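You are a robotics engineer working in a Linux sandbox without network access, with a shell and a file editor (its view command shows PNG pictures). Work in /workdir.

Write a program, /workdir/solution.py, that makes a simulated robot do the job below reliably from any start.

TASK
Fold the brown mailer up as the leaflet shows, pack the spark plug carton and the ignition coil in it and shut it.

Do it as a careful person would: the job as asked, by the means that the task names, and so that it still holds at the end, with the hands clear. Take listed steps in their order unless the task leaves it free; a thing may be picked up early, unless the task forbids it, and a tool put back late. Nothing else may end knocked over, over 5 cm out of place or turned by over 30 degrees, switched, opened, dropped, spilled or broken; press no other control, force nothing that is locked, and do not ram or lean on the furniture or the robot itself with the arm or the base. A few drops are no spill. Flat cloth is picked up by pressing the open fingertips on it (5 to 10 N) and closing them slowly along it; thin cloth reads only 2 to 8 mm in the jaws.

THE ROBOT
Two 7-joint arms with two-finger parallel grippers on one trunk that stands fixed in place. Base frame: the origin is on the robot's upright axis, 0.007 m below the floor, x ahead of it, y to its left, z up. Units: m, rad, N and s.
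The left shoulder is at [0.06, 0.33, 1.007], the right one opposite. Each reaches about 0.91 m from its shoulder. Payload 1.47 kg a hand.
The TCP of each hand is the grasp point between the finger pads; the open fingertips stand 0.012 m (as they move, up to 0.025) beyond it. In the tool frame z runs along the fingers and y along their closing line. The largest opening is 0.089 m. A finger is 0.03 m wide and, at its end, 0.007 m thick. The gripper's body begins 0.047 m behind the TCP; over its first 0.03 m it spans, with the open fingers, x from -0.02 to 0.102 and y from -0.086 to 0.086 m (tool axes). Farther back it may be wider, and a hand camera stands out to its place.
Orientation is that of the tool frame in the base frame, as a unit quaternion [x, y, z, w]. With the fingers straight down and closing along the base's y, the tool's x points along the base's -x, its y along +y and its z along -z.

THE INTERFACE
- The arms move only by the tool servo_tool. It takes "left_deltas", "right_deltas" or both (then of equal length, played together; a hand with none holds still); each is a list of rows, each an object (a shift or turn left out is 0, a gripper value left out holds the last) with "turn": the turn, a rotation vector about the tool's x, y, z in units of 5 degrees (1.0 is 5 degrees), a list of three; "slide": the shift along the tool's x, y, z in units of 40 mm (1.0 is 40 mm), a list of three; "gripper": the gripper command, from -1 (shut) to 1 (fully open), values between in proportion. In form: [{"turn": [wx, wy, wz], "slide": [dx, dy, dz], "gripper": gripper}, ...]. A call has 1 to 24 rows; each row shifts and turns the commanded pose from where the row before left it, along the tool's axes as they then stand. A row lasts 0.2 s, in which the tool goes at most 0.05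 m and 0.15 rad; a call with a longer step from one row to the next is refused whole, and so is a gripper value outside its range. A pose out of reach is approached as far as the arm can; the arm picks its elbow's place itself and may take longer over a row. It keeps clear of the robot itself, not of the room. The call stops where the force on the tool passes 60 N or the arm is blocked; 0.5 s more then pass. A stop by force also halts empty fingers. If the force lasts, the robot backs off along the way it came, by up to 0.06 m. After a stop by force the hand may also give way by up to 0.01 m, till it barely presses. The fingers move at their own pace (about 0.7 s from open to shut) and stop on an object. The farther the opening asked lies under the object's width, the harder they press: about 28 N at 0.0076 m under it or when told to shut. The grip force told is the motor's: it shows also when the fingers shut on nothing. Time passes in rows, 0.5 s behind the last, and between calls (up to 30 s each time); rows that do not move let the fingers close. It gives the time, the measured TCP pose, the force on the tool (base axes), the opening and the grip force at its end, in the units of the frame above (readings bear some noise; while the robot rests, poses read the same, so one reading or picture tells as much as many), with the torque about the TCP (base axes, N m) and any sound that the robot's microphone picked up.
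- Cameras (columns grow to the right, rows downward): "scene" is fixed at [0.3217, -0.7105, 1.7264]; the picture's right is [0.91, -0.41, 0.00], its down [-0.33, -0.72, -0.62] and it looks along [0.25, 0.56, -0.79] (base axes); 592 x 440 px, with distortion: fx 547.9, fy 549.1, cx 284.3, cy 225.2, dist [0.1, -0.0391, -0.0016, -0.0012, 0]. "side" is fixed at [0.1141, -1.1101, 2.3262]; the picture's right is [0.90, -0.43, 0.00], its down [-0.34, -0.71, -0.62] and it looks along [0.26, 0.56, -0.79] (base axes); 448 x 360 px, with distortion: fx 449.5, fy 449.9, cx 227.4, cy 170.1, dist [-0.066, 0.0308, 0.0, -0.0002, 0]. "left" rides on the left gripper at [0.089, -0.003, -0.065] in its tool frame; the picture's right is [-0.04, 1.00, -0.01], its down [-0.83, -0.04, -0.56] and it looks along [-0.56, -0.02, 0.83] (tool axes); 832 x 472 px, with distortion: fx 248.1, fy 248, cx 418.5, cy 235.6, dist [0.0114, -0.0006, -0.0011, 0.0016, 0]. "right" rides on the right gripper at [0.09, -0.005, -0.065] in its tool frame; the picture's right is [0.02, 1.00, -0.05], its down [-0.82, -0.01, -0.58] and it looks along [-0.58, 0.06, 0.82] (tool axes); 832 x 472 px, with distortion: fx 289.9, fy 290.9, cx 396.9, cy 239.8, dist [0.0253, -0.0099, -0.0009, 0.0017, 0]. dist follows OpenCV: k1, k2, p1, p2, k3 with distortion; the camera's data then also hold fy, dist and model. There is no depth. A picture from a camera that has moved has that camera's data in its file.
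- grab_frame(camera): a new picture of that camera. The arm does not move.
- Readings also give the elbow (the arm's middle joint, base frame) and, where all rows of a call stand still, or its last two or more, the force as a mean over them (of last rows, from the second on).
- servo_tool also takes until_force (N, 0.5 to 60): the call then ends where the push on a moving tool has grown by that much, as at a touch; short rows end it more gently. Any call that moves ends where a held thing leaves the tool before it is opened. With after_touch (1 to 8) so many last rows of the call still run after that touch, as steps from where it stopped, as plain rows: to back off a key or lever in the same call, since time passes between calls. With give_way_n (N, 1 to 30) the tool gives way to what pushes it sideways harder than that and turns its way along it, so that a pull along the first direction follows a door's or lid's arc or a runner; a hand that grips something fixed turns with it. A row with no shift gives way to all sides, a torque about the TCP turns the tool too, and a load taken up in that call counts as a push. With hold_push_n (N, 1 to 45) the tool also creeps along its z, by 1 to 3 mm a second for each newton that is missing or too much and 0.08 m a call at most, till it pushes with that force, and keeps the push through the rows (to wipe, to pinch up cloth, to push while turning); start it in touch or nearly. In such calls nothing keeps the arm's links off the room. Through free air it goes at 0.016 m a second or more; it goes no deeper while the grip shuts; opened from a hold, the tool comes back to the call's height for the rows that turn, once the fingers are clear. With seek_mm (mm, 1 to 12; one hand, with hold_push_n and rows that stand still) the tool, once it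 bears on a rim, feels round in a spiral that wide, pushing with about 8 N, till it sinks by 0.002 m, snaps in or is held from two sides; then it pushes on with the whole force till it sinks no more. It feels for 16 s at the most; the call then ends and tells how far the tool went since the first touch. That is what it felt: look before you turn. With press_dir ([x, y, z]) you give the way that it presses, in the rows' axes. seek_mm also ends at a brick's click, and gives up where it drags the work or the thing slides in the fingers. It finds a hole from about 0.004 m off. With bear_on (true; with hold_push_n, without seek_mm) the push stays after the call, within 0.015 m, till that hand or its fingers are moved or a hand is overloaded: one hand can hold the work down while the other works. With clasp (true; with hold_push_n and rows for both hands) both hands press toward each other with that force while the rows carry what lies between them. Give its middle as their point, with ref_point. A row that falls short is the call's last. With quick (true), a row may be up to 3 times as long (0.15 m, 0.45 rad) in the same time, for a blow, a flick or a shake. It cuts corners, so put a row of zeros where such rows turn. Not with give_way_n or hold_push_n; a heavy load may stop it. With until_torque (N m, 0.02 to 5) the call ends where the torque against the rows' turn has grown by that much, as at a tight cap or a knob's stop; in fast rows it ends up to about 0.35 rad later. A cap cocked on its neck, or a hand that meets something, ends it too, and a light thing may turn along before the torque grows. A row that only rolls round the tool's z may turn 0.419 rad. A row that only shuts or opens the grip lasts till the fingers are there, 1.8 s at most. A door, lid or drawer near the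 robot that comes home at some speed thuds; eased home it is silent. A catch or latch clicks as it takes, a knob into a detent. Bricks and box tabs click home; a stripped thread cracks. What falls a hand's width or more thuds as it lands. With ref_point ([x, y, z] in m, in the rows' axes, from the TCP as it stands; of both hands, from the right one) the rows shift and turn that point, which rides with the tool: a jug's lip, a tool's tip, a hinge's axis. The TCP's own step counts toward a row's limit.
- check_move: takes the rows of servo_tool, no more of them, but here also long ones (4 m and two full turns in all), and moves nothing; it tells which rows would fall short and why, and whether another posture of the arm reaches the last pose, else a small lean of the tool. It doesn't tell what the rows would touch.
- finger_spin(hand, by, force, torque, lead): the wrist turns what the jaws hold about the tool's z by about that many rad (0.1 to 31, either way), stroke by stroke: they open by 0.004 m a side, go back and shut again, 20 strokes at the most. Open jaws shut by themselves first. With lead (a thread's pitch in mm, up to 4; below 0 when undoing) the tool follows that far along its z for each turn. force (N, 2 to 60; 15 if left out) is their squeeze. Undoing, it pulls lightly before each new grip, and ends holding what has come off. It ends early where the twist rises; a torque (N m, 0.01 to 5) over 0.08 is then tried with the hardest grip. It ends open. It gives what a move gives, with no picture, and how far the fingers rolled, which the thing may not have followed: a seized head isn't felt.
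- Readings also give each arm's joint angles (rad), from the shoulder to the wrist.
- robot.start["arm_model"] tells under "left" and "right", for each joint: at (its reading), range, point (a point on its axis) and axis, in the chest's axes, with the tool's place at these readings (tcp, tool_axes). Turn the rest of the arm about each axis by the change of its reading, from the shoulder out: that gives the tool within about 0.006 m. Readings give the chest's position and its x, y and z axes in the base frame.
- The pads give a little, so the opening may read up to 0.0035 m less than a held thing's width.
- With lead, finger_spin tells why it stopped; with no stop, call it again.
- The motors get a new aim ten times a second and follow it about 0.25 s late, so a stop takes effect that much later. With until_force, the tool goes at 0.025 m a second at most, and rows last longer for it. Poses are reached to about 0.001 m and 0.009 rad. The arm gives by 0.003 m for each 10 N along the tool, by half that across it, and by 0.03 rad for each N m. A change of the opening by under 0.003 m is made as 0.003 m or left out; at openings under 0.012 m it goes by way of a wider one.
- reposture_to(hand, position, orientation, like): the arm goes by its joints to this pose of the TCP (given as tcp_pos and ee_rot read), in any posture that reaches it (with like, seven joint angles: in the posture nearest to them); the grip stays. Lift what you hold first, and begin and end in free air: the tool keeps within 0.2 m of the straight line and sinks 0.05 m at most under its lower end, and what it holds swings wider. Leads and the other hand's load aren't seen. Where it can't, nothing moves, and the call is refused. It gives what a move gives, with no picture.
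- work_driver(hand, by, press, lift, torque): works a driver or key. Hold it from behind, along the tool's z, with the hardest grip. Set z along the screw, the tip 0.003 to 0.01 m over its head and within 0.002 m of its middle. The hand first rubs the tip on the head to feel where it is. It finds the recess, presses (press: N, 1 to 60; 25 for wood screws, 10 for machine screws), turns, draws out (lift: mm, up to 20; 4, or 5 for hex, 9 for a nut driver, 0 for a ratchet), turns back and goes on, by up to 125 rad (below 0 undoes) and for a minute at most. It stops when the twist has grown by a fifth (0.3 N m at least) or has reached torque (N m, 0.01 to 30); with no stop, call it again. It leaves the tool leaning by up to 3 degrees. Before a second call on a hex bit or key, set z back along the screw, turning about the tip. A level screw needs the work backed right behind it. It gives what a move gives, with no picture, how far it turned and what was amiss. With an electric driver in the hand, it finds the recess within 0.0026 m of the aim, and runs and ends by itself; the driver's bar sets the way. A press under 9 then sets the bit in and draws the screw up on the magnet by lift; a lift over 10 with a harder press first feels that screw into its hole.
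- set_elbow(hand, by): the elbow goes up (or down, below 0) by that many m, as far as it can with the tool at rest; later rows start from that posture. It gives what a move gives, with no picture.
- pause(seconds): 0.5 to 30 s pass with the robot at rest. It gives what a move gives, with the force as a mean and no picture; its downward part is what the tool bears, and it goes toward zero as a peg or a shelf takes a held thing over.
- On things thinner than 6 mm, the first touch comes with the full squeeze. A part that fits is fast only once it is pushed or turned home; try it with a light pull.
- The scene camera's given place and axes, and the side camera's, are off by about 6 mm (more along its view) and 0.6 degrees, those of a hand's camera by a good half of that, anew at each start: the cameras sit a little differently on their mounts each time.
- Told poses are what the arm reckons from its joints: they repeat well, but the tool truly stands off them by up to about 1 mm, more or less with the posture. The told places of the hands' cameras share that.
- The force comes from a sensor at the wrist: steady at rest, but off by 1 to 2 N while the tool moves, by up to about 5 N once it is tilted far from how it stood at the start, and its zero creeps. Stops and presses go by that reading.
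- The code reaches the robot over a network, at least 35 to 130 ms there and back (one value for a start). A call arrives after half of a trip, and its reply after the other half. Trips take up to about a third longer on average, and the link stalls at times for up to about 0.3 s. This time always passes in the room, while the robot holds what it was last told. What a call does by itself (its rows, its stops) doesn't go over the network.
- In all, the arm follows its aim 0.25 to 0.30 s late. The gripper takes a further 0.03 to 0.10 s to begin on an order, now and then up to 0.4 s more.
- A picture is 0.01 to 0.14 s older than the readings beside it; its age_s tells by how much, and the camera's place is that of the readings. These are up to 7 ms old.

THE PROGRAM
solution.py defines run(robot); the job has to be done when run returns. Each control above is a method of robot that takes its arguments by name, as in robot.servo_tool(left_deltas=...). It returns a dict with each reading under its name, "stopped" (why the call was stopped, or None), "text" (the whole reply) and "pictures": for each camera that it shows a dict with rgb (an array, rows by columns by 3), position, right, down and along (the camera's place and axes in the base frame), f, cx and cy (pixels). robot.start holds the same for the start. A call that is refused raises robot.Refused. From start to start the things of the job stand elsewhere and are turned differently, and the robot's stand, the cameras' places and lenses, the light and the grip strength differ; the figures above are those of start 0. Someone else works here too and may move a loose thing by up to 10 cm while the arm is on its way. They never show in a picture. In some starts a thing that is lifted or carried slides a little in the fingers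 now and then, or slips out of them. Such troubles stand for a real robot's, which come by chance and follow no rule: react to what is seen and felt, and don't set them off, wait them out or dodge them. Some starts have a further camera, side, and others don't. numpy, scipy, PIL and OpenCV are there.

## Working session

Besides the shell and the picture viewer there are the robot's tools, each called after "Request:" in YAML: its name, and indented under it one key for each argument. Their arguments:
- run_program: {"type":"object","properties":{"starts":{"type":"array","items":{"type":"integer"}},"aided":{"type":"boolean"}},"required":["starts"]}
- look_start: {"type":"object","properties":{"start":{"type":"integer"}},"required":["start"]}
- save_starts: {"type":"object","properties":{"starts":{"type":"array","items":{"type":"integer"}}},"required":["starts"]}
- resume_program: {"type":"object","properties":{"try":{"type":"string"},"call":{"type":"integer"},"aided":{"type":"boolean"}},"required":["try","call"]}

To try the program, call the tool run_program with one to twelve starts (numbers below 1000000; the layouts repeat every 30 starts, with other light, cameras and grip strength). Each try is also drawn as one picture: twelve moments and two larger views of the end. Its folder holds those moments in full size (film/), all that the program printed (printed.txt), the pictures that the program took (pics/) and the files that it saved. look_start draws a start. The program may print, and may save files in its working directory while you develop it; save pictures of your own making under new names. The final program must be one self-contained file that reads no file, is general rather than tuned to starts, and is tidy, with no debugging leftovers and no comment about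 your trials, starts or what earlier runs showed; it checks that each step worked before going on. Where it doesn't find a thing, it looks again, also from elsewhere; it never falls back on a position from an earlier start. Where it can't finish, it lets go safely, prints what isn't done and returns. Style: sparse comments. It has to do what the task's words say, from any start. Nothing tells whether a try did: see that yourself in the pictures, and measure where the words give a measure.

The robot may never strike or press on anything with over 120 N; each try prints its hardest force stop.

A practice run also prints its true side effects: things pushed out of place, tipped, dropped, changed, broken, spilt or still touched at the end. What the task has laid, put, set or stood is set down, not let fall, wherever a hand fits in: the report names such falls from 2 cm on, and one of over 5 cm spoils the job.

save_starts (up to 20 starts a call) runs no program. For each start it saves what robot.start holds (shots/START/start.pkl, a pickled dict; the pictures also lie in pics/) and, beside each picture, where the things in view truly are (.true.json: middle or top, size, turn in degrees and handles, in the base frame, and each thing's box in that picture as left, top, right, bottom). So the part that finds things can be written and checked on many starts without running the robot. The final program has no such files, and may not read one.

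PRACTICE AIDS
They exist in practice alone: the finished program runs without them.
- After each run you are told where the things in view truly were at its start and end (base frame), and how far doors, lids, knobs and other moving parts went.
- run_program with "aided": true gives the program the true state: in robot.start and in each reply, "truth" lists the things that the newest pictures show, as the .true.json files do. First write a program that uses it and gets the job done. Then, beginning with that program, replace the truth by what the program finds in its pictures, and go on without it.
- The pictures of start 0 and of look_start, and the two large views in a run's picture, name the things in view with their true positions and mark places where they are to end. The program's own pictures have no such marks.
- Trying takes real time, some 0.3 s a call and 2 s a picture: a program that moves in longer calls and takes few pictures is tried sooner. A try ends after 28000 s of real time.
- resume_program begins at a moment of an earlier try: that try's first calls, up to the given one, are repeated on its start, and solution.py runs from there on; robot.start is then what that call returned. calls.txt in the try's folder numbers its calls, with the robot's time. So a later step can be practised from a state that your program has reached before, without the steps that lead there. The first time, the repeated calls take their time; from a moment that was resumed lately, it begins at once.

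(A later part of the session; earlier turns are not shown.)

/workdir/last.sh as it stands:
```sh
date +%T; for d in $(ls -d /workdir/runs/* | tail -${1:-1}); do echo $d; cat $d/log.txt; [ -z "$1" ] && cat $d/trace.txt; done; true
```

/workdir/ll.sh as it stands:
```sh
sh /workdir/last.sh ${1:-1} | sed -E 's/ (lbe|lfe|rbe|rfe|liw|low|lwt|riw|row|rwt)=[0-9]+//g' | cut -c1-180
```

```bash
cd /workdir && sh ll.sh | grep -v '^wing\|^pinch'; f=$(ls -d runs/* | tail -1)/trace.txt; head -2 $f; tail -15 $f
```

```text
08:22:33
/workdir/runs/035_start7
begin call 1 t 418.4 [0.554, -0.017, 0.739] -88.0 0 bw=89 fw=90 rlw=92 tf=41
free call 24 t 453.1 [0.553, -0.017, 0.739] -88.0 0 bw=89 fw=90 llw=92 rlw=92 tf=41
astride call 28 t 458.9 [0.553, -0.017, 0.739] -88.0 0 bw=91 fw=90 l=19 llw=92 rlw=92 tf=106
lid 35 call 31 t 460.9 [0.563, -0.016, 0.739] -87.0 0 bw=91 fw=90 l=41 llw=92 rlw=92 tf=96
lid 56 call 34 t 462.9 [0.569, -0.014, 0.739] -86.0 0 bw=91 fw=90 l=61 llw=92 rlw=92 tf=78
lid 69 call 37 t 465.1 [0.575, -0.014, 0.739] -86.0 0 bw=91 fw=90 l=75 llw=92 rlw=92 tf=58
lid 71 call 40 t 467.1 [0.551, -0.016, 0.739] -90.0 0 bw=91 fw=90 l=69 llw=92 rlw=92 tf=57
lid shut call 43 t 470.1 [0.542, -0.017, 0.739] -92.0 0 bw=91 fw=90 l=87 llw=92 rlw=92 tf=46
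ease 90 [0.93, -1.9, 4.17] call 46 t 487.9 [0.541, -0.017, 0.739] -92.0 0 bw=91 fw=91 l=87 llw=92 rlw=92 tf=44
ease 87 [0.38, -1.27, 0.87] call 48 t 490.6 [0.541, -0.017, 0.739] -92.0 0 bw=91 fw=91 l=87 llw=92 rlw=92 tf=44
ease 80 [0.12, -0.43, 0.33] call 50 t 493.0 [0.541, -0.017, 0.739] -92.0 0 bw=91 fw=91 l=77 llw=92 rlw=92 tf=44
released [-0.12, -0.9, -0.34] call 53 t 496.5 [0.541, -0.017, 0.739] -92.0 0 bw=91 fw=91 l=54 llw=92 rlw=92 tf=47
later call 56 t 527.3 [0.541, -0.017, 0.739] -92.0 0 bw=91 fw=91 l=54 llw=92 rlw=92 tf=47
419.9 r tip 240.7 -11.0 150.7 | err 0.7 -0.1 0.0 0 -0 -0 | F 0.9 0.1 -0.1 | w 0.0 | q 0.1 0.1 0.0 2.0 0.2 1.0 1.5 | el -0.32 
421.4 l tip -238.3 -11.6 150.2 | err 1.0 -0.2 0.1 -0 0 -0 | F 0.3 -0.0 -0.2 | w 0.0 | q 0.2 0.1 -0.0 2.1 0.2 0.9 -1.5 | el 0.32 
445.8 r tip 169.8 -70.9 129.6 | err -0.2 -0.9 -0.4 0 -0 -0 | F 0.7 -0.0 -0.5 | w 29.9 | q 0.2 0.0 0.1 2.3 0.2 0.8 1.7 | el -0.32 
447.6 l tip -239.6 -10.3 150.0 | err 0.4 -0.3 -0.0 0 0 -0 | F 0.5 0.1 -0.3 | w 0.0 | q 0.1 0.1 0.1 2.1 0.2 0.9 -1.5 | el 0.32 
448.8 r tip 239.9 -10.5 150.1 | err -0.1 -0.5 0.1 0 0 0 | F 0.8 0.1 -0.1 | w 0.0 | q 0.1 0.1 0.0 2.0 0.2 1.0 1.5 | el -0.32 
453.1 l tip -239.7 -10.4 150.4 | err 0.3 -0.4 0.4 -0 0 -0 | F 0.3 -0.2 -0.3 | w 0.0 | q 0.2 0.1 -0.1 2.1 0.2 0.9 1.6 | el 0.32 
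456.5 r tip 1.2 63.5 201.1 | err 0.7 0.5 1.0 -0 -0 0 | F 0.7 0.1 -0.2 | w 44.0 | q 0.3 0.5 0.1 1.4 0.2 1.1 1.9 | el -0.26 
458.9 r tip 1.1 20.7 153.2 | err 0.2 -0.6 4.4 -0 0 -0 | F 1.8 -1.5 5.1 | w 34.0 | q 0.3 0.4 0.1 1.8 0.3 0.9 1.8 | el -0.27 
460.9 r tip 1.5 -5.0 126.2 | err 0.6 -0.2 2.4 -0 0 -0 | F 2.2 -1.1 2.4 | w 34.0 | q 0.3 0.3 0.2 1.9 0.4 0.8 1.8 | el -0.28 
462.9 r tip 0.9 -16.6 95.7 | err 0.0 -0.1 0.4 0 -0 0 | F 1.2 -1.4 2.6 | w 44.4 | q 0.3 0.4 0.2 2.0 0.4 0.7 1.7 | el -0.27 
465.1 r tip 1.2 -9.4 74.1 | err 0.3 0.6 0.6 0 -0 0 | F 1.2 -0.6 2.0 | w 69.5 | q 0.3 0.4 0.2 2.0 0.4 0.6 1.7 | el -0.27 
467.1 r tip 0.4 -40.4 83.5 | err -0.5 0.7 -1.0 -0 -0 0 | F 1.6 0.5 0.6 | w 58.5 | q 0.3 0.3 0.2 2.1 0.4 0.6 1.7 | el -0.27 
470.1 r tip 0.5 -50.0 61.9 | err -0.4 6.2 5.6 -0 -2 -0 | F 1.9 2.4 9.4 | w 60.9 | q 0.3 0.3 0.2 2.1 0.5 0.5 1.7 | el -0.27 
487.9 r tip 0.8 -53.9 63.2 | err -0.1 2.2 1.3 -0 -1 -0 | F 1.8 0.8 4.2 | w 59.7 | q 0.3 0.3 0.2 2.1 0.5 0.5 1.7 | el -0.27 
490.6 r tip -0.1 -55.0 64.1 | err -1.0 0.8 -2.0 -0 -1 -0 | F 2.4 0.5 1.5 | w 59.7 | q 0.3 0.3 0.2 2.1 0.5 0.6 1.7 | el -0.27 
493.0 r tip 0.6 -54.8 75.0 | err -0.3 -0.5 -0.7 0 0 0 | F 0.7 0.1 0.2 | w 59.2 | q 0.3 0.3 0.2 2.1 0.4 0.6 1.7 | el -0.27 
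496.5 r tip -0.0 -54.4 144.8 | err -0.9 -0.2 -0.9 0 0 0 | F 1.0 -0.0 -0.3 | w 59.2 | q 0.3 0.2 0.2 2.1 0.4 0.8 1.8 | el -0.29 
```

```bash
cd /workdir && ls && cat dev/m0_motion.py
```

```text
__pycache__
cam.py
dev
geo.py
last.sh
ll.sh
mk.sh
mont.py
pics
runs
shots
solution.py
start0
summ.py
import re

import cv2
import numpy as np
from scipy.spatial.transform import Rotation

RIGHT, LEFT = 1, -1
NAME = {RIGHT: 'right', LEFT: 'left'}
SHOULDER = {RIGHT: np.array([60., -330.]), LEFT: np.array([60., 330.])}
OPEN = 88.8


class Trouble(Exception):
    """A step did not work."""


def unit(v):
    v = np.asarray(v, float)
    return v / np.linalg.norm(v)


def sin(deg):
    return np.sin(np.radians(deg))


def cos(deg):
    return np.cos(np.radians(deg))


def bearing(v):
    return np.degrees(np.arctan2(v[1], v[0]))


def wrap(deg):
    return (deg + 180) % 360 - 180


def turn(rotvec):
    return cv2.Rodrigues(np.radians(np.asarray(rotvec, float)))[0]


def spin(deg):
    return np.array([[cos(deg), -sin(deg)], [sin(deg), cos(deg)]])


def steps(a, b, size):
    return np.linspace(a, b, int(abs(b - a) / size) + 2)[1:]


def axes(pose):
    return turn([-pose[5], pose[4], 0]) @ turn([0, 0, pose[3]]) @ np.diag([1., -1., -1.])


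def tip_length(gap):
    return np.sqrt(55 ** 2 - (gap / 2 - 9) ** 2) - 29.9


def tcp(pose):
    return pose[:3] - axes(pose)[:, 2] * tip_length(pose[6])


class Arm:
    def __init__(self, model, chest):
        self.at, self.range = np.array(model['at']), np.array(model['range'])
        self.points = np.array(model['point']) + chest
        self.axis = np.array([unit(a) for a in model['axis']])
        self.tcp = np.array(model['tcp']) + chest
        self.tool = Rotation.from_matrix(np.array(model['tool_axes']).T).as_matrix()

    def forward(self, q):
        turns = Rotation.from_rotvec(self.axis * (q - self.at)[:, None]).as_matrix()
        R, shift, points, axis = np.eye(3), np.zeros(3), np.zeros((7, 3)), np.zeros((7, 3))
        for i in range(7):
            points[i], axis[i] = R @ self.points[i] + shift, R @ self.axis[i]
            R = R @ turns[i]
            shift = points[i] - R @ self.points[i]
        return R @ self.tcp + shift, R @ self.tool, points, axis

    def joints(self, pose):
        """Joint angles for a pose, with the elbow straight up."""
        goal, R = tcp(pose) / 1000, axes(pose)
        q = np.array([np.radians(bearing(goal - self.points[0])), 0, 0, 2, 0, 1.1, 0])
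        for _ in range(40):
            p, tool, points, axis = self.forward(q)
            error = np.r_[goal - p, .3 * Rotation.from_matrix(R @ tool.T).as_rotvec()]
            J = np.vstack([np.cross(axis, p - points).T, .3 * axis.T]) * [1, 1, 0, 1, 1, 1, 1]
            step = J.T @ np.linalg.solve(J @ J.T + 1e-5 * np.eye(6), error)
            q += step * min(1, .4 / (abs(step).max() + 1e-9))
        q[6] = np.radians(wrap(np.degrees(q[6])))
        return np.clip(q, *self.range.T)


class Hands:
    def __init__(self, robot):
        self.robot, self.reply, self.clicks = robot, robot.start, 0
        self.arm = {s: Arm(self.reply['arm_model'][NAME[s]], self.reply['chest position']) for s in NAME}
        self.pose = {s: self.measured(s) for s in NAME}

    def read(self, s, what):
        return np.array(self.reply[f'{NAME[s]}_{what}'], float)

    def measured(self, s):
        R = Rotation.from_quat(self.read(s, 'ee_rot')).as_matrix()
        gap = float(np.clip(self.read(s, 'width') * 1000, 0, OPEN))
        flat = np.hypot(R[0, 2], R[1, 2]) + 1e-12
        lean = -R[:2, 2] / flat * bearing([-R[2, 2], flat])
        az = bearing(turn([lean[1], -lean[0], 0]) @ R[:, 0])
        near = self.pose[s][3] if hasattr(self, 'pose') else 20 * s
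        tip = self.read(s, 'tcp_pos') * 1000 + R[:, 2] * tip_length(gap)
        return np.r_[tip, near + wrap(az - near), lean, gap]

    def rows(self, ways, speed):
        count = max(map(len, ways.values()))
        at, out = {s: self.pose[s] for s in ways}, []
        for k in range(count):
            to = {s: way[min(k, len(way) - 1)] for s, way in ways.items()}
            need = 0
            for s in ways:
                d = to[s] - at[s]
                far = max(np.linalg.norm(d[:3]), np.linalg.norm(tcp(to[s]) - tcp(at[s])))
                need = max(need, far / (.2 * speed), np.linalg.norm(d[3:6]) / 7.5, abs(d[6]) / 20)
            n = int(need) + 1
            out += [{s: at[s] + (to[s] - at[s]) * i / n for s in ways} for i in range(1, n + 1)]
            at = to
        return out

    def move(self, ways, speed=200, settle=0, **options):
        rows = self.rows(ways, speed)
        rows += rows[-1:] * settle
        while rows:
            deltas = {s: [] for s in ways}
            for row in rows[:24]:
                for s, to in row.items():
                    R = axes(self.pose[s])
                    delta = {'slide': (R.T @ (tcp(to) - tcp(self.pose[s])) / 40).tolist(),
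                             'turn': (Rotation.from_matrix(R.T @ axes(to)).as_rotvec(degrees=True) / 5).tolist()}
                    if abs(to[6] - self.pose[s][6]) > 1e-6:
                        delta['gripper'] = float(np.clip(2 * to[6] / OPEN - 1, -1, 1))
                    deltas[s].append(delta)
                    self.pose[s] = to
            self.reply = self.robot.servo_tool(**{NAME[s] + '_deltas': d for s, d in deltas.items()}, **options)
            trace(self, ways, options)  #DBG
            stopped = self.reply['stopped']
            self.clicks += sum(line.count('click') for line in self.reply['text'].split('\n') if line.startswith('heard'))
            for s in ways:
                self.track(s, stopped, options)
            if not stopped:
                rows = rows[24:]
            elif 'left the tool' in stopped:
                row = re.search(r'row (\d+)', stopped)
                rows = rows[int(row[1]) - 1 if row else min(len(rows), 24) - 1:]
            elif 'until_force' in options:
                return False
            else:
                raise Trouble(f'a move was stopped: {stopped}')
        return True

    def track(self, s, stopped, options):
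        """Rows are relative, so the pose last commanded has to be kept known."""
        error = np.r_[(self.measured(s) - self.pose[s])[:6], 0]
        free = np.linalg.norm(self.read(s, 'wrist_force')) < 3.5
        if stopped or free and np.linalg.norm(error) > 2.5:
            self.pose[s] = self.pose[s] + error
        elif 'hold_push_n' in options:
            self.pose[s] = self.pose[s] + error - np.r_[self.read(s, 'wrist_force') * [.15, .15, .3], 0, 0, 0, 0]

    def reposture(self, s, pose):
        pose = np.r_[pose[:6], self.pose[s][6]]
        self.reply = self.robot.reposture_to(
            hand=NAME[s], position=(tcp(pose) / 1000).tolist(), like=self.arm[s].joints(pose).tolist(),
            orientation=Rotation.from_matrix(axes(pose)).as_quat().tolist())
        self.pose[s] = pose
        trace(self, [s], {})  #DBG
        self.track(s, None, {})

    def go(self, s, *poses, **options):
        return self.move({s: poses}, **options)

    def raised(self, s, by):
        return self.pose[s] + [0, 0, by, 0, 0, 0, 0]

    def bear(self, s, force):
        down = unit(np.r_[.3 * unit(SHOULDER[s] - self.pose[s][:2]), -1])
        self.go(s, self.pose[s], settle=4, hold_push_n=force, bear_on=True,
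                press_dir=(axes(self.pose[s]).T @ down).tolist())

    def elbow_up(self, s):
        if abs(self.read(s, 'joint angles')[2]) > .35:
            self.reply = self.robot.set_elbow(hand=NAME[s], by=.3)
            trace(self, [s], {})  #DBG

    def wait(self, seconds):
        self.reply = self.robot.pause(seconds=seconds)


class Frame:
    """The mailer's axes: x to its right, y toward its lid, z up from the table."""

    def __init__(self, origin, yaw):
        self.origin, self.yaw = np.array(origin, float), yaw

    def point(self, p):
        return self.origin + np.asarray(p, float) @ turn([0, 0, self.yaw]).T

    def local(self, p):
        return (np.asarray(p, float) - self.origin) @ turn([0, 0, self.yaw])

    def pose(self, s, tip, az=0, lean=(0, 0), gap=0, corner=(0, 0)):
        """A pose given for the right hand; it is mirrored for the left one."""
        pose = np.r_[self.point([s * tip[0], tip[1], tip[2]]), self.yaw + 90 + s * (az - 90),
                     spin(self.yaw) @ [s * lean[0], lean[1]], gap]
        pose[:3] -= axes(pose) @ [corner[0], s * corner[1], 0]
        return pose

    def against(self, s, point, normal, az=0, lean=(0, 0)):
        """The pose in which the shut fingertips just touch a face."""
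        pose = self.pose(s, point, az, lean)
        normal = turn([0, 0, self.yaw]) @ unit([s * normal[0], normal[1], normal[2]])
        pose[:3] += normal * (abs(normal @ axes(pose)) @ [13.7, 4.2, -2.3] + 2.3)
        return pose
```

```bash
cd /workdir && cat dev/m2_fold.py && cat dev/dbg.py dev/aid.py dev/x_lid.py && cat mk.sh last.sh ll.sh cam.py
```

```text
class Job:
    def __init__(self, robot):
        self.hands = Hands(robot)

    def at(self, s, *args, **options):
        return self.box.pose(s, *args, **options)

    def parked(self, s, az=0):
        return self.at(s, (240, -10, 150), az, (10, 0))

    def hold(self, s, x, y, lean=(10, 0), force=25, above=10, gap=0):
        hands = self.hands
        at = lambda z: self.at(s, (x, y, z), 0, lean, gap, (14, 0))
        hands.go(s, at(85), at(above))
        hands.go(s, at(-8), speed=15, until_force=6)
        hands.bear(s, force)

    def hold_flap(self, s):
        self.hold(s, 185, -4, (12, 0), gap=64)

    def let_go(self, s):
        self.hands.go(s, self.hands.raised(s, 85))

    def under_front(self, s, hinge, angle, x=40):
        radius = hinge + 110.6
        lean = float(np.clip(25 - (angle - 20) / 2, 0, 25))
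        y = hinge - radius * cos(angle) - 1.2 * sin(angle) + 14 * sin(lean)
        return self.at(s, (x, y, radius * sin(angle) - 14 * cos(lean)), 90, (0, -lean), 0, (15, 0))

    def reach_under_front(self, s, x=40):
        pose = self.under_front(s, 0, 0, x)
        shift = lambda y, z: pose + np.r_[spin(self.box.yaw) @ [0, y], z, 0, 0, 0, 0]
        self.hands.go(s, shift(-20, 110), shift(-20, 25))
        self.hands.go(s, shift(-20, 0), shift(3, 0), until_force=10)

    def crease_back(self, s):
        hands = self.hands
        self.hold(-s, 40, 78, (18, 4))
        self.reach_under_front(s, 55)
        hands.go(s, *[self.under_front(s, 56.2, a, 55) for a in steps(0, 58, 8)], settle=3)
        truth(self, 'base up')
        hands.go(s, *[self.under_front(s, 56.2, a, 55) for a in steps(58, 15, 15)])
        hands.go(s, self.at(s, (55, -140, 60), 90, (0, -25), 0, (15, 0)))
        truth(self, 'base rest')
        self.let_go(-s)

    def on_front(self, s, angle):
        return self.at(s, (40, -56.2 - 40 * cos(angle) - sin(angle), 1 + 40 * sin(angle) - cos(angle)), 90, corner=(15, 0))

    def fold_front(self, s, top=152):
        hands = self.hands
        self.hold(-s, 45, 14, (14, 0), above=35)
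        self.look('held')
        self.reach_under_front(s)
        hands.go(s, *[self.under_front(s, -56.2, a) for a in steps(0, 90, 10)],
                 *[self.on_front(s, a) for a in steps(90, top, 10)])
        hands.wait(10)
        truth(self, 'front over')
        hands.go(s, *[self.on_front(s, a) for a in steps(top, 80, 15)], self.at(s, (40, -100, 50), 90), self.at(s, (40, -100, 90), 90))
        truth(self, 'front rest')

    def on_back(self, s, angle, x=74, radius=195, off=8, az=180, lean=(48, -14)):
        along, normal = np.array([0, cos(angle), sin(angle)]), np.array([0, sin(angle), -cos(angle)])
        return self.box.against(s, [x, 56.2, 1.2] + radius * along + off * normal, normal, az, lean)

    def raise_back(self, s):
        hands = self.hands
        hands.go(s, self.parked(s, 180))
        hands.elbow_up(s)
        hands.go(s, self.at(s, (160, 200, 130), 180, (48, -14)), self.on_back(s, 18, 125, 200))
        hands.go(s, self.on_back(s, 18), *[self.on_back(s, a) for a in steps(18, 84, 8)], speed=120, settle=3)
        truth(self, 'back up')
        hands.go(s, *[self.on_back(s, a) for a in steps(84, 28, 12)])
        truth(self, 'back rest')
        self.let_go(-s)
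        self.hold_flap(-s)

    def fold_back(self, s, top=152):
        hands = self.hands
        self.look('held')
        hands.go(s, *[self.on_back(s, a) for a in steps(28, 120, 8)], speed=150)
        truth(self, 'b120')
        hands.go(s, self.on_back(s, 135, 50, 150, 2, 180, (35, 0)), self.on_back(s, 135, 40, 100, 1, 90, (5, 5)),
                 self.on_back(s, 135, 40, 45, 1, 90, (0, 5)))
        truth(self, 'b135')
        hands.go(s, self.on_back(s, top, 40, 30, 1, 90, (0, 5)), speed=40)
        hands.wait(10)
        truth(self, 'back over')
        hands.go(s, self.on_back(s, 120, 40, 40, 1, 90, (0, 5)), self.at(s, (60, 135, 50), 90, (15, 0)), speed=80)
        hands.go(s, self.at(s, (220, 135, 110), 90, (15, 0)))
        truth(self, 'back rest')

    def on_ear(self, s, end, angle, off=0, z=37):
        radius = np.interp(angle, (90, 140), (31, 38))
        off += 2 + 6.5 * abs(cos(angle))
        x = 86.7 + radius * cos(angle) + off * sin(angle)
        y = end * (56.2 - radius * sin(angle) + off * cos(angle))
        swing = np.interp(angle, (40, 130), (0, 22 if end > 0 else 0))
        lean = np.interp(angle, (40, 130), (56, 50))
        return self.at(s, (x, y, z), 180 - swing, (lean * cos(swing), -lean * sin(swing)), 0, (15, 0))

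    def fold_ear(self, s, end, top=150):
        hands = self.hands
        at = lambda x, y, z: self.at(s, (x, end * y, z), 180, (56, 0), 0, (15, 0))
        hands.go(s, at(170, 0, 90), at(170, 105, 70), at(118, 105, 37), at(118, 64, 37))
        hands.go(s, *[self.on_ear(s, end, a) for a in steps(0, top, 12)], speed=60)
        hands.wait(4)
        truth(self, 'ear over')
        hands.go(s, self.on_ear(s, end, 125, z=42), self.on_ear(s, end, 110, z=80), at(120, 0, 90), speed=100)
        truth(self, 'ear rest', ('scene', NAME[s]))

    def pinch_front(self, s, low=28):
        at = lambda z, gap: self.at(s, (45, -56.2, z), 0, (8, 0), gap)
        self.hands.go(s, at(90, 44), at(low, 44), at(low, 0), settle=3)
        log('pinch', self.hands.read(s, 'width') * 1000)

    def rolled(self, s, angle, pivot):
        x, z = np.array([pivot, 0]) + spin(-angle) @ [45 - pivot, 28]
        return self.at(s, (x, -56.2, z), 0, (8 + angle, 0))

    def under_side(self, s, angle):
        lean = np.interp(angle, (30, 90), (50, 25))
        off = np.interp(angle, (20, 60), (9, 4))
        return self.at(s, (89.5 + 102 * cos(angle) + off * sin(angle), -15, 1.2 + 102 * sin(angle) - off * cos(angle)),
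                       180, (lean, 0), 0, (15, 0))

    def raise_side(self, s, pivot):
        hands = self.hands
        roll = bearing([pivot + 204, 50])
        beside = lambda z: self.at(s, (225, -15, z), 180, (50, 0), 0, (15, 0))
        hands.move({-s: [self.rolled(-s, roll, pivot)], s: [beside(90), beside(28)]}, settle=2)
        truth(self, 'tipped', ('scene', NAME[s]))
        hands.go(s, self.under_side(s, 20))
        hands.go(-s, self.rolled(-s, 0, pivot), speed=60)
        hands.go(s, *[self.under_side(s, a) for a in steps(20, 100, 10)], speed=100, settle=3)
        truth(self, 'side up', ('scene', NAME[s]))

    def inner_wall(self, angle, radius):
        """A point on the inner wall's face, and its normal, when it is bent over by this angle."""
        top = min(.75 * angle, 90)
        normal = np.array([cos(angle), 0, sin(angle)])
        hinge = np.array([89.5 - 6 * sin(top), 0, 55.6 + 6 * cos(top)])
        return hinge + radius * np.array([-sin(angle), 0, cos(angle)]) + 1.2 * normal, normal

    def over_side(self, s, angle):
        point, normal = self.inner_wall(angle, np.interp(angle, (40, 105), (27, 13)))
        return self.box.against(s, point - [0, 12, 0], normal, 180, (np.interp(angle, (20, 80), (35, 60)), 0))

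    def from_inside(self, s, x, z):
        return self.at(-s, (-x, 0, z), 0, (28, 0), 0, (-15, 0))

    def down_side(self, s, angle):
        return self.from_inside(s, *self.inner_wall(angle, 33)[0][::2])

    def beside(self, s, x, z, corner):
        return self.at(s, (x, -4, z), 180, (55, 0), 0, (15 * corner, 0))

    def roll_side(self, s):
        hands = self.hands
        hands.go(s, *[self.over_side(s, a) for a in steps(20, 115, 10)], speed=80)
        front = lambda z: self.at(-s, (45, -56.2, z), 0, (8, 0), 30)
        hands.go(-s, front(28), front(28), front(80), self.from_inside(s, 20, 95), self.from_inside(s, 48, 80), self.down_side(s, 112))
        hands.go(s, self.beside(s, 85, 62, -1), self.beside(s, 112, 58, -1), speed=100)

    def lock_side(self, s):
        hands = self.hands
        inside, beside = lambda *a: self.from_inside(s, *a), lambda *a: self.beside(s, *a)
        hands.clicks = 0
        for extra in (0, 3, 6):
            hands.go(s, beside(97, 46, 1), beside(91, 44, 1), speed=100)
            if not extra:
                hands.go(-s, *[self.down_side(s, a) for a in steps(112, 160, 10)], speed=50)
            hands.go(-s, inside(76, 22), inside(84, 27), inside(92 + extra, 29), speed=25, settle=2)
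            truth(self, 'home', (NAME[s],))
            hands.go(-s, inside(83.5, 26), inside(83.5, 26), inside(83.5, 14.5), speed=25, settle=2)
            truth(self, 'pinned', (NAME[s],))
            hands.go(s, beside(96, 46, 1), beside(112, 58, -1), beside(95, 64, -1), beside(83.5, 64, -1))
            hands.go(s, beside(83.5, 54.5 - extra, -1), speed=20, settle=2)
            truth(self, 'pressed', (NAME[s],))
            hands.go(s, beside(85, 66, -1), beside(112, 60, -1))
            if hands.clicks >= 2:
                break
        hands.go(-s, inside(75, 25), inside(60, 110))
        truth(self, 'locked', ('scene', NAME[s]))

    def swap(self, s):
        self.hands.move({s: [self.parked(s, 180)], -s: [self.parked(-s)]})

    def through_wing(self, s, out, gap):
        return self.at(s, (69 + out * sin(70), 58, 108 + out * cos(70)), 180, (70, 0), gap)

    def astride(self, s, lid, tuck, x=15, slack=0):
        """One fingertip on the lid and the other on the tuck flap, when they stand at these angles."""
        front = np.array([56.2, 55.6]) + spin(lid) @ ([0, 109.7] + spin(tuck) @ [3.5, np.interp(lid, (10, 60), (36, 24))])
        back = 56.2 + (3.5 - (front[1] - 55.6) * sin(lid)) / cos(lid) + slack
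        return self.at(s, (x, (front[0] + back) / 2, front[1] - 2.3), 0, (20, 0), back - front[0] - 4.6, (15, 0))

    def on_tuck(self, s, angle, x=0):
        y, z = np.array([57, 165.3]) + spin(angle) @ [3.5, 38]
        return self.at(s, (x, y + 25, z - 2.3), 0, (15, 0), 44, (15, 0))

    def fold_tuck(self, s):
        hands = self.hands
        hands.go(-s, self.at(-s, (200, 58, 160), 180, (60, 0), 40), self.through_wing(-s, 75, 40), self.through_wing(-s, 0, 40), self.through_wing(-s, 0, 0), settle=3)
        truth(self, 'wing pinched %.1f' % hands.measured(-s)[6], ('scene', NAME[-s]))
        hands.go(s, self.at(s, (150, 10, 245), 0, (15, 0), 44), self.at(s, (20, 100, 240), 0, (15, 0), 44), self.on_tuck(s, -20))
        hands.go(s, *[self.on_tuck(s, a) for a in steps(-20, 100, 15)], speed=50)
        truth(self, 'tuck over', (NAME[-s],))
        hands.go(s, self.at(s, (0, 55, 230), 0, (15, 0), 44), self.at(s, (170, 0, 220), 0, (15, 0), 44))
        hands.go(-s, self.through_wing(-s, 0, 16), self.through_wing(-s, 0, 16), self.through_wing(-s, 80, 16))
        truth(self, 'tuck rest', (NAME[-s],))

    def on_wing(self, s, angle):
        off = 2 + 6.5 * abs(cos(angle))
        return self.at(s, (80 + 35 * cos(angle) + off * sin(angle), 57 - 35 * sin(angle) + off * cos(angle), 103), 180,
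                       (np.interp(angle, (20, 120), (45, 62)), 0), 0, (15, 0))

    def unpinch(self, s):
        at = lambda z: self.at(s, (45, -56.2, z), 0, (8, 0), 30)
        self.hands.go(s, at(37), at(37), at(80))

    def fold_wing(self, s, top=170):
        hands = self.hands
        hands.go(-s, self.at(-s, (170, -70, 130), 0, (8, 0), 44))
        self.pinch_front(-s, 37)
        self.look('pinched')
        at = lambda x, y: self.at(s, (x, y, 103), 180, (45, 0), 0, (15, 0))
        hands.go(s, at(142, 50), at(138, 80), at(116, 80))
        hands.go(s, *[self.on_wing(s, a) for a in steps(0, 40, 12)], speed=60)
        truth(self, 'wing 40', ('scene', NAME[s]))
        hands.go(s, *[self.on_wing(s, a) for a in steps(40, top, 12)], speed=60)
        hands.wait(6)
        truth(self, 'wing over', ('scene', NAME[s]))
        hands.go(s, *[self.on_wing(s, a) for a in steps(top, 80, 20)], at(140, 10), speed=100)
        truth(self, 'wing rest', ('scene', NAME[s]))
        self.unpinch(-s)
        hands.go(-s, self.at(-s, (170, -70, 130), 0, (8, 0), 30))

    def on_lid(self, s, angle, radius=80):
        y, z = np.array([56.2, 55.6]) + spin(angle) @ [3.5, radius]
        return self.at(s, (15, y - 32.3, z - 2.3), 0, (20, 0), 60, (15, 0))

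    def shut_lid(self, s):
        hands = self.hands
        hands.go(s, self.at(s, (170, 40, 230), 0, (20, 0), 44), self.at(s, (10, 55, 230), 0, (20, 0), 44), self.on_tuck(s, 35, 15))
        hands.go(s, *[self.on_tuck(s, a, 15) for a in steps(35, 80, 15)], self.astride(s, 8, 95, slack=8), self.astride(s, 12, 112), speed=40)
        truth(self, 'astride', ('scene', NAME[s]))
        hands.go(s, *[self.astride(s, a, 116) for a in steps(12, 35, 8)], speed=40)
        truth(self, 'lid 35', ('scene', NAME[s]))
        hands.go(s, *[self.astride(s, a, 118) for a in steps(35, 56, 8)], speed=40)
        truth(self, 'lid 56', ('scene', NAME[s]))
        hands.go(s, *[self.astride(s, a, 118) for a in steps(56, 69, 4)], speed=30)
        truth(self, 'lid 69', ('scene', NAME[s]))
        hands.go(s, self.on_lid(s, 71, 70), speed=40)
        truth(self, 'lid 71', ('scene', NAME[s]))
        hands.go(s, self.on_lid(s, 80), self.on_lid(s, 94), speed=25)
        truth(self, 'lid shut', ('scene', NAME[s]))
        hands.wait(15)
        for a in (90, 87, 80):
            hands.go(s, self.on_lid(s, a), speed=25, settle=5)
            truth(self, 'ease %d %s' % (a, hands.reply[NAME[s] + '_mean force']), (NAME[-s],))
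        hands.go(s, hands.raised(s, 70), speed=40, settle=5)
        truth(self, 'released %s' % hands.reply[NAME[s] + '_mean force'], ('scene', NAME[-s]))
        hands.wait(30)
        truth(self, 'later', ('scene', NAME[-s]))

    def pack(self, s, centre, yaw, size):
        hands = self.hands
        radial = bearing(centre - SHOULDER[s])
        grip = lambda az, z, gap: np.r_[centre, self.box.origin[2] + z, az, 10 * cos(az), 10 * sin(az), gap]
        far = lambda az: np.linalg.norm(centre + 47 * np.array([cos(az), sin(az)]) - SHOULDER[s]) + 1000 * (abs(az - radial) > 150)
        az = min((radial + wrap(yaw + k - radial) for k in (0, 180)), key=far)
        hands.go(s, grip(az, 90, size[1] + 24), grip(az, 40, size[1] + 24))
        hands.go(s, grip(az, 10, size[1] + 24), speed=60, settle=4)
        empty = np.array(hands.reply[NAME[s] + '_mean force'])
        for gap in np.arange(size[1] + 4, size[1] - 8, -3.1):
            hands.go(s, grip(az, 10, gap), settle=1)
            log('gap', gap, hands.read(s, 'width') * 1000, hands.read(s, 'grip_force'))
            if hands.read(s, 'grip_force') > 6:
                break
        hands.go(s, hands.raised(s, 75), speed=100, settle=6)
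        log('weight', np.round(np.array(hands.reply[NAME[s] + '_mean force']) - empty, 2).tolist())
        at = lambda x, z, g=gap: self.at(s, (x, 1, z), 270, (0, -10), g)
        hands.go(s, self.at(s, (200, -20, 85), 225, (-7, -7), gap), self.at(s, (110, -20, 85), 265, (0, -10), gap), at(27, 85), at(27, 75))
        hands.go(s, at(27, 11), until_force=5)
        truth(self, 'set down', ('scene', NAME[s]))
        z = self.box.local(hands.pose[s][:3])[2]
        hands.go(s, at(27, z, gap + 8), at(27, z, gap + 8), at(27, 85, gap + 8), self.at(s, (110, -20, 95), 265, (0, -10), gap + 8), self.parked(s, 180))

LOG = open('log.txt', 'w')
JOB = []
def log(*a):
    print(*[np.round(x, 1).tolist() if isinstance(x, (np.ndarray, float)) else x for x in a], file=LOG); LOG.flush()
TR = open('trace.txt', 'w')
def trace(h, ways, options):
    r = h.reply
    ex = [l for l in r['text'].split('\n') if not l.startswith(('clock', 'left_', 'right_', 'chest', 'stops so', 'left joints', 'right joints'))]
    ex = [l for l in ex if 'force on the tool changed' not in l]
    if ex: log('  !', r['clock'], ex)
    b = JOB[0].box if JOB and getattr(JOB[0], 'box', None) else Frame([0, 0, 0], 0)
    f = lambda v, n=0: ' '.join('%.*f' % (n, x) for x in v)
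    for s in ways:
        m = h.measured(s)
        print('%.1f' % r['clock'], NAME[s][0], 'tip', f(b.local(m[:3]), 1), '| err', f((m - h.pose[s])[:3] @ turn([0, 0, b.yaw]), 1), f((m - h.pose[s])[3:6]), '| F', f(h.read(s, 'wrist_force') @ turn([0, 0, b.yaw]), 1),
              '| w %.1f' % m[6], '| q', f(h.read(s, 'joint angles'), 1), '| el %.2f' % h.read(s, 'elbow')[1], 'STOP' if r['stopped'] else '', file=TR)
    TR.flush()
class Counter:
    def __init__(self, robot): self.r = robot; self.n = 0; self.start = robot.start; self.Refused = robot.Refused; self.T = {}; self.note(robot.start)
    def note(self, r):
        if r.get('truth'):
            self.seen = [t['name'].replace('brown mailer ', '') for t in r['truth']]
            self.T.update(zip(self.seen, r['truth']))
    def __getattr__(self, k):
        def f(**a):
            self.n += 1; r = getattr(self.r, k)(**a); self.note(r); return r
        return f
def truth(job, tag='', cams=('scene',)):
    r = job.hands.robot; A = {}
    for c in cams:
        r.grab_frame(camera=c)
        A.update({''.join(w[0] for w in n.split()): r.T[n]['now'] for n in r.seen if r.T[n].get('now') is not None})
    m = r.T['brown mailer']
    log(tag, 'call', r.n, 't', job.hands.reply['clock'], m['centre'], m['yaw'], m.get('tilt'), ' '.join('%s=%.0f' % kv for kv in sorted(A.items()) if abs(kv[1]) > .5))
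    return m

def look(self, tag='', cams=('scene',)):
    m = truth(self, tag, cams)
    self.box = Frame([m['centre'][0] * 1000, m['centre'][1] * 1000, self.z], m['yaw'])
Job.look = look
def begin(robot, z=738.2):
    job = Job(Counter(robot)); JOB.append(job); job.z = z; job.look('begin'); return job, job.hands
def run(robot):
    job, h = begin(robot)
    for s in NAME: h.reposture(s, h.pose[s])
    job.fold_wing(LEFT)
    h.go(LEFT, job.parked(LEFT, 180)); h.go(RIGHT, job.parked(RIGHT)); h.reposture(LEFT, job.parked(LEFT))
    job.look('free', ('left', 'scene'))
    job.shut_lid(RIGHT)
cd /workdir; cat dev/m0_motion.py dev/dbg.py dev/m2_fold.py dev/aid.py dev/$1.py > solution.py; python3 -m py_compile solution.py
date +%T; for d in $(ls -d /workdir/runs/* | tail -${1:-1}); do echo $d; cat $d/log.txt; [ -z "$1" ] && cat $d/trace.txt; done; true
sh /workdir/last.sh ${1:-1} | sed -E 's/ (lbe|lfe|rbe|rfe|liw|low|lwt|riw|row|rwt)=[0-9]+//g' | cut -c1-180
import json,cv2,numpy as np
def load(f):
    c=json.load(open(f[:-4]+'.json')); c['rgb']=cv2.imread(f)[...,::-1].copy()
    for k in ('position','right','down','along','dist'): c[k]=np.array(c[k],float)
    return c
def proj(c,P):
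    P=np.asarray(P,float);d=P-c['position']
    z=d@c['along'];z=np.where(z>1e-3,z,np.nan);x=d@c['right']/z;y=d@c['down']/z
    k1,k2,p1,p2,k3=c['dist'];r=x*x+y*y;r=np.where(r<5,r,np.nan);s=1+k1*r+k2*r*r+k3*r**3
    return np.stack([c['f']*(x*s+2*p1*x*y+p2*(r+2*x*x))+c['cx'],c['fy']*(y*s+p1*(r+2*y*y)+2*p2*x*y)+c['cy']],-1)
def ray(c,uv):
    K=np.array([[c['f'],0,c['cx']],[0,c['fy'],c['cy']],[0,0,1]])
    p=cv2.undistortPoints(np.array(uv,float).reshape(-1,1,2),K,c['dist']).reshape(-1,2)
    return p[:,:1]*c['right']+p[:,1:]*c['down']+c['along']
def onz(c,uv,z):
    r=ray(c,uv);return c['position']+r*((z-c['position'][2])/r[:,2])[:,None]
def ortho(c,o,ex,ey,xr,yr,res):
    X,Y=np.meshgrid(np.arange(xr[0],xr[1],res),np.arange(yr[1],yr[0],-res))
    uv=np.nan_to_num(proj(c,np.array(o)+X[...,None]*np.array(ex)+Y[...,None]*np.array(ey)),nan=-9).astype(np.float32)
    return cv2.remap(c['rgb'],uv[...,0],uv[...,1],cv2.INTER_CUBIC)
```

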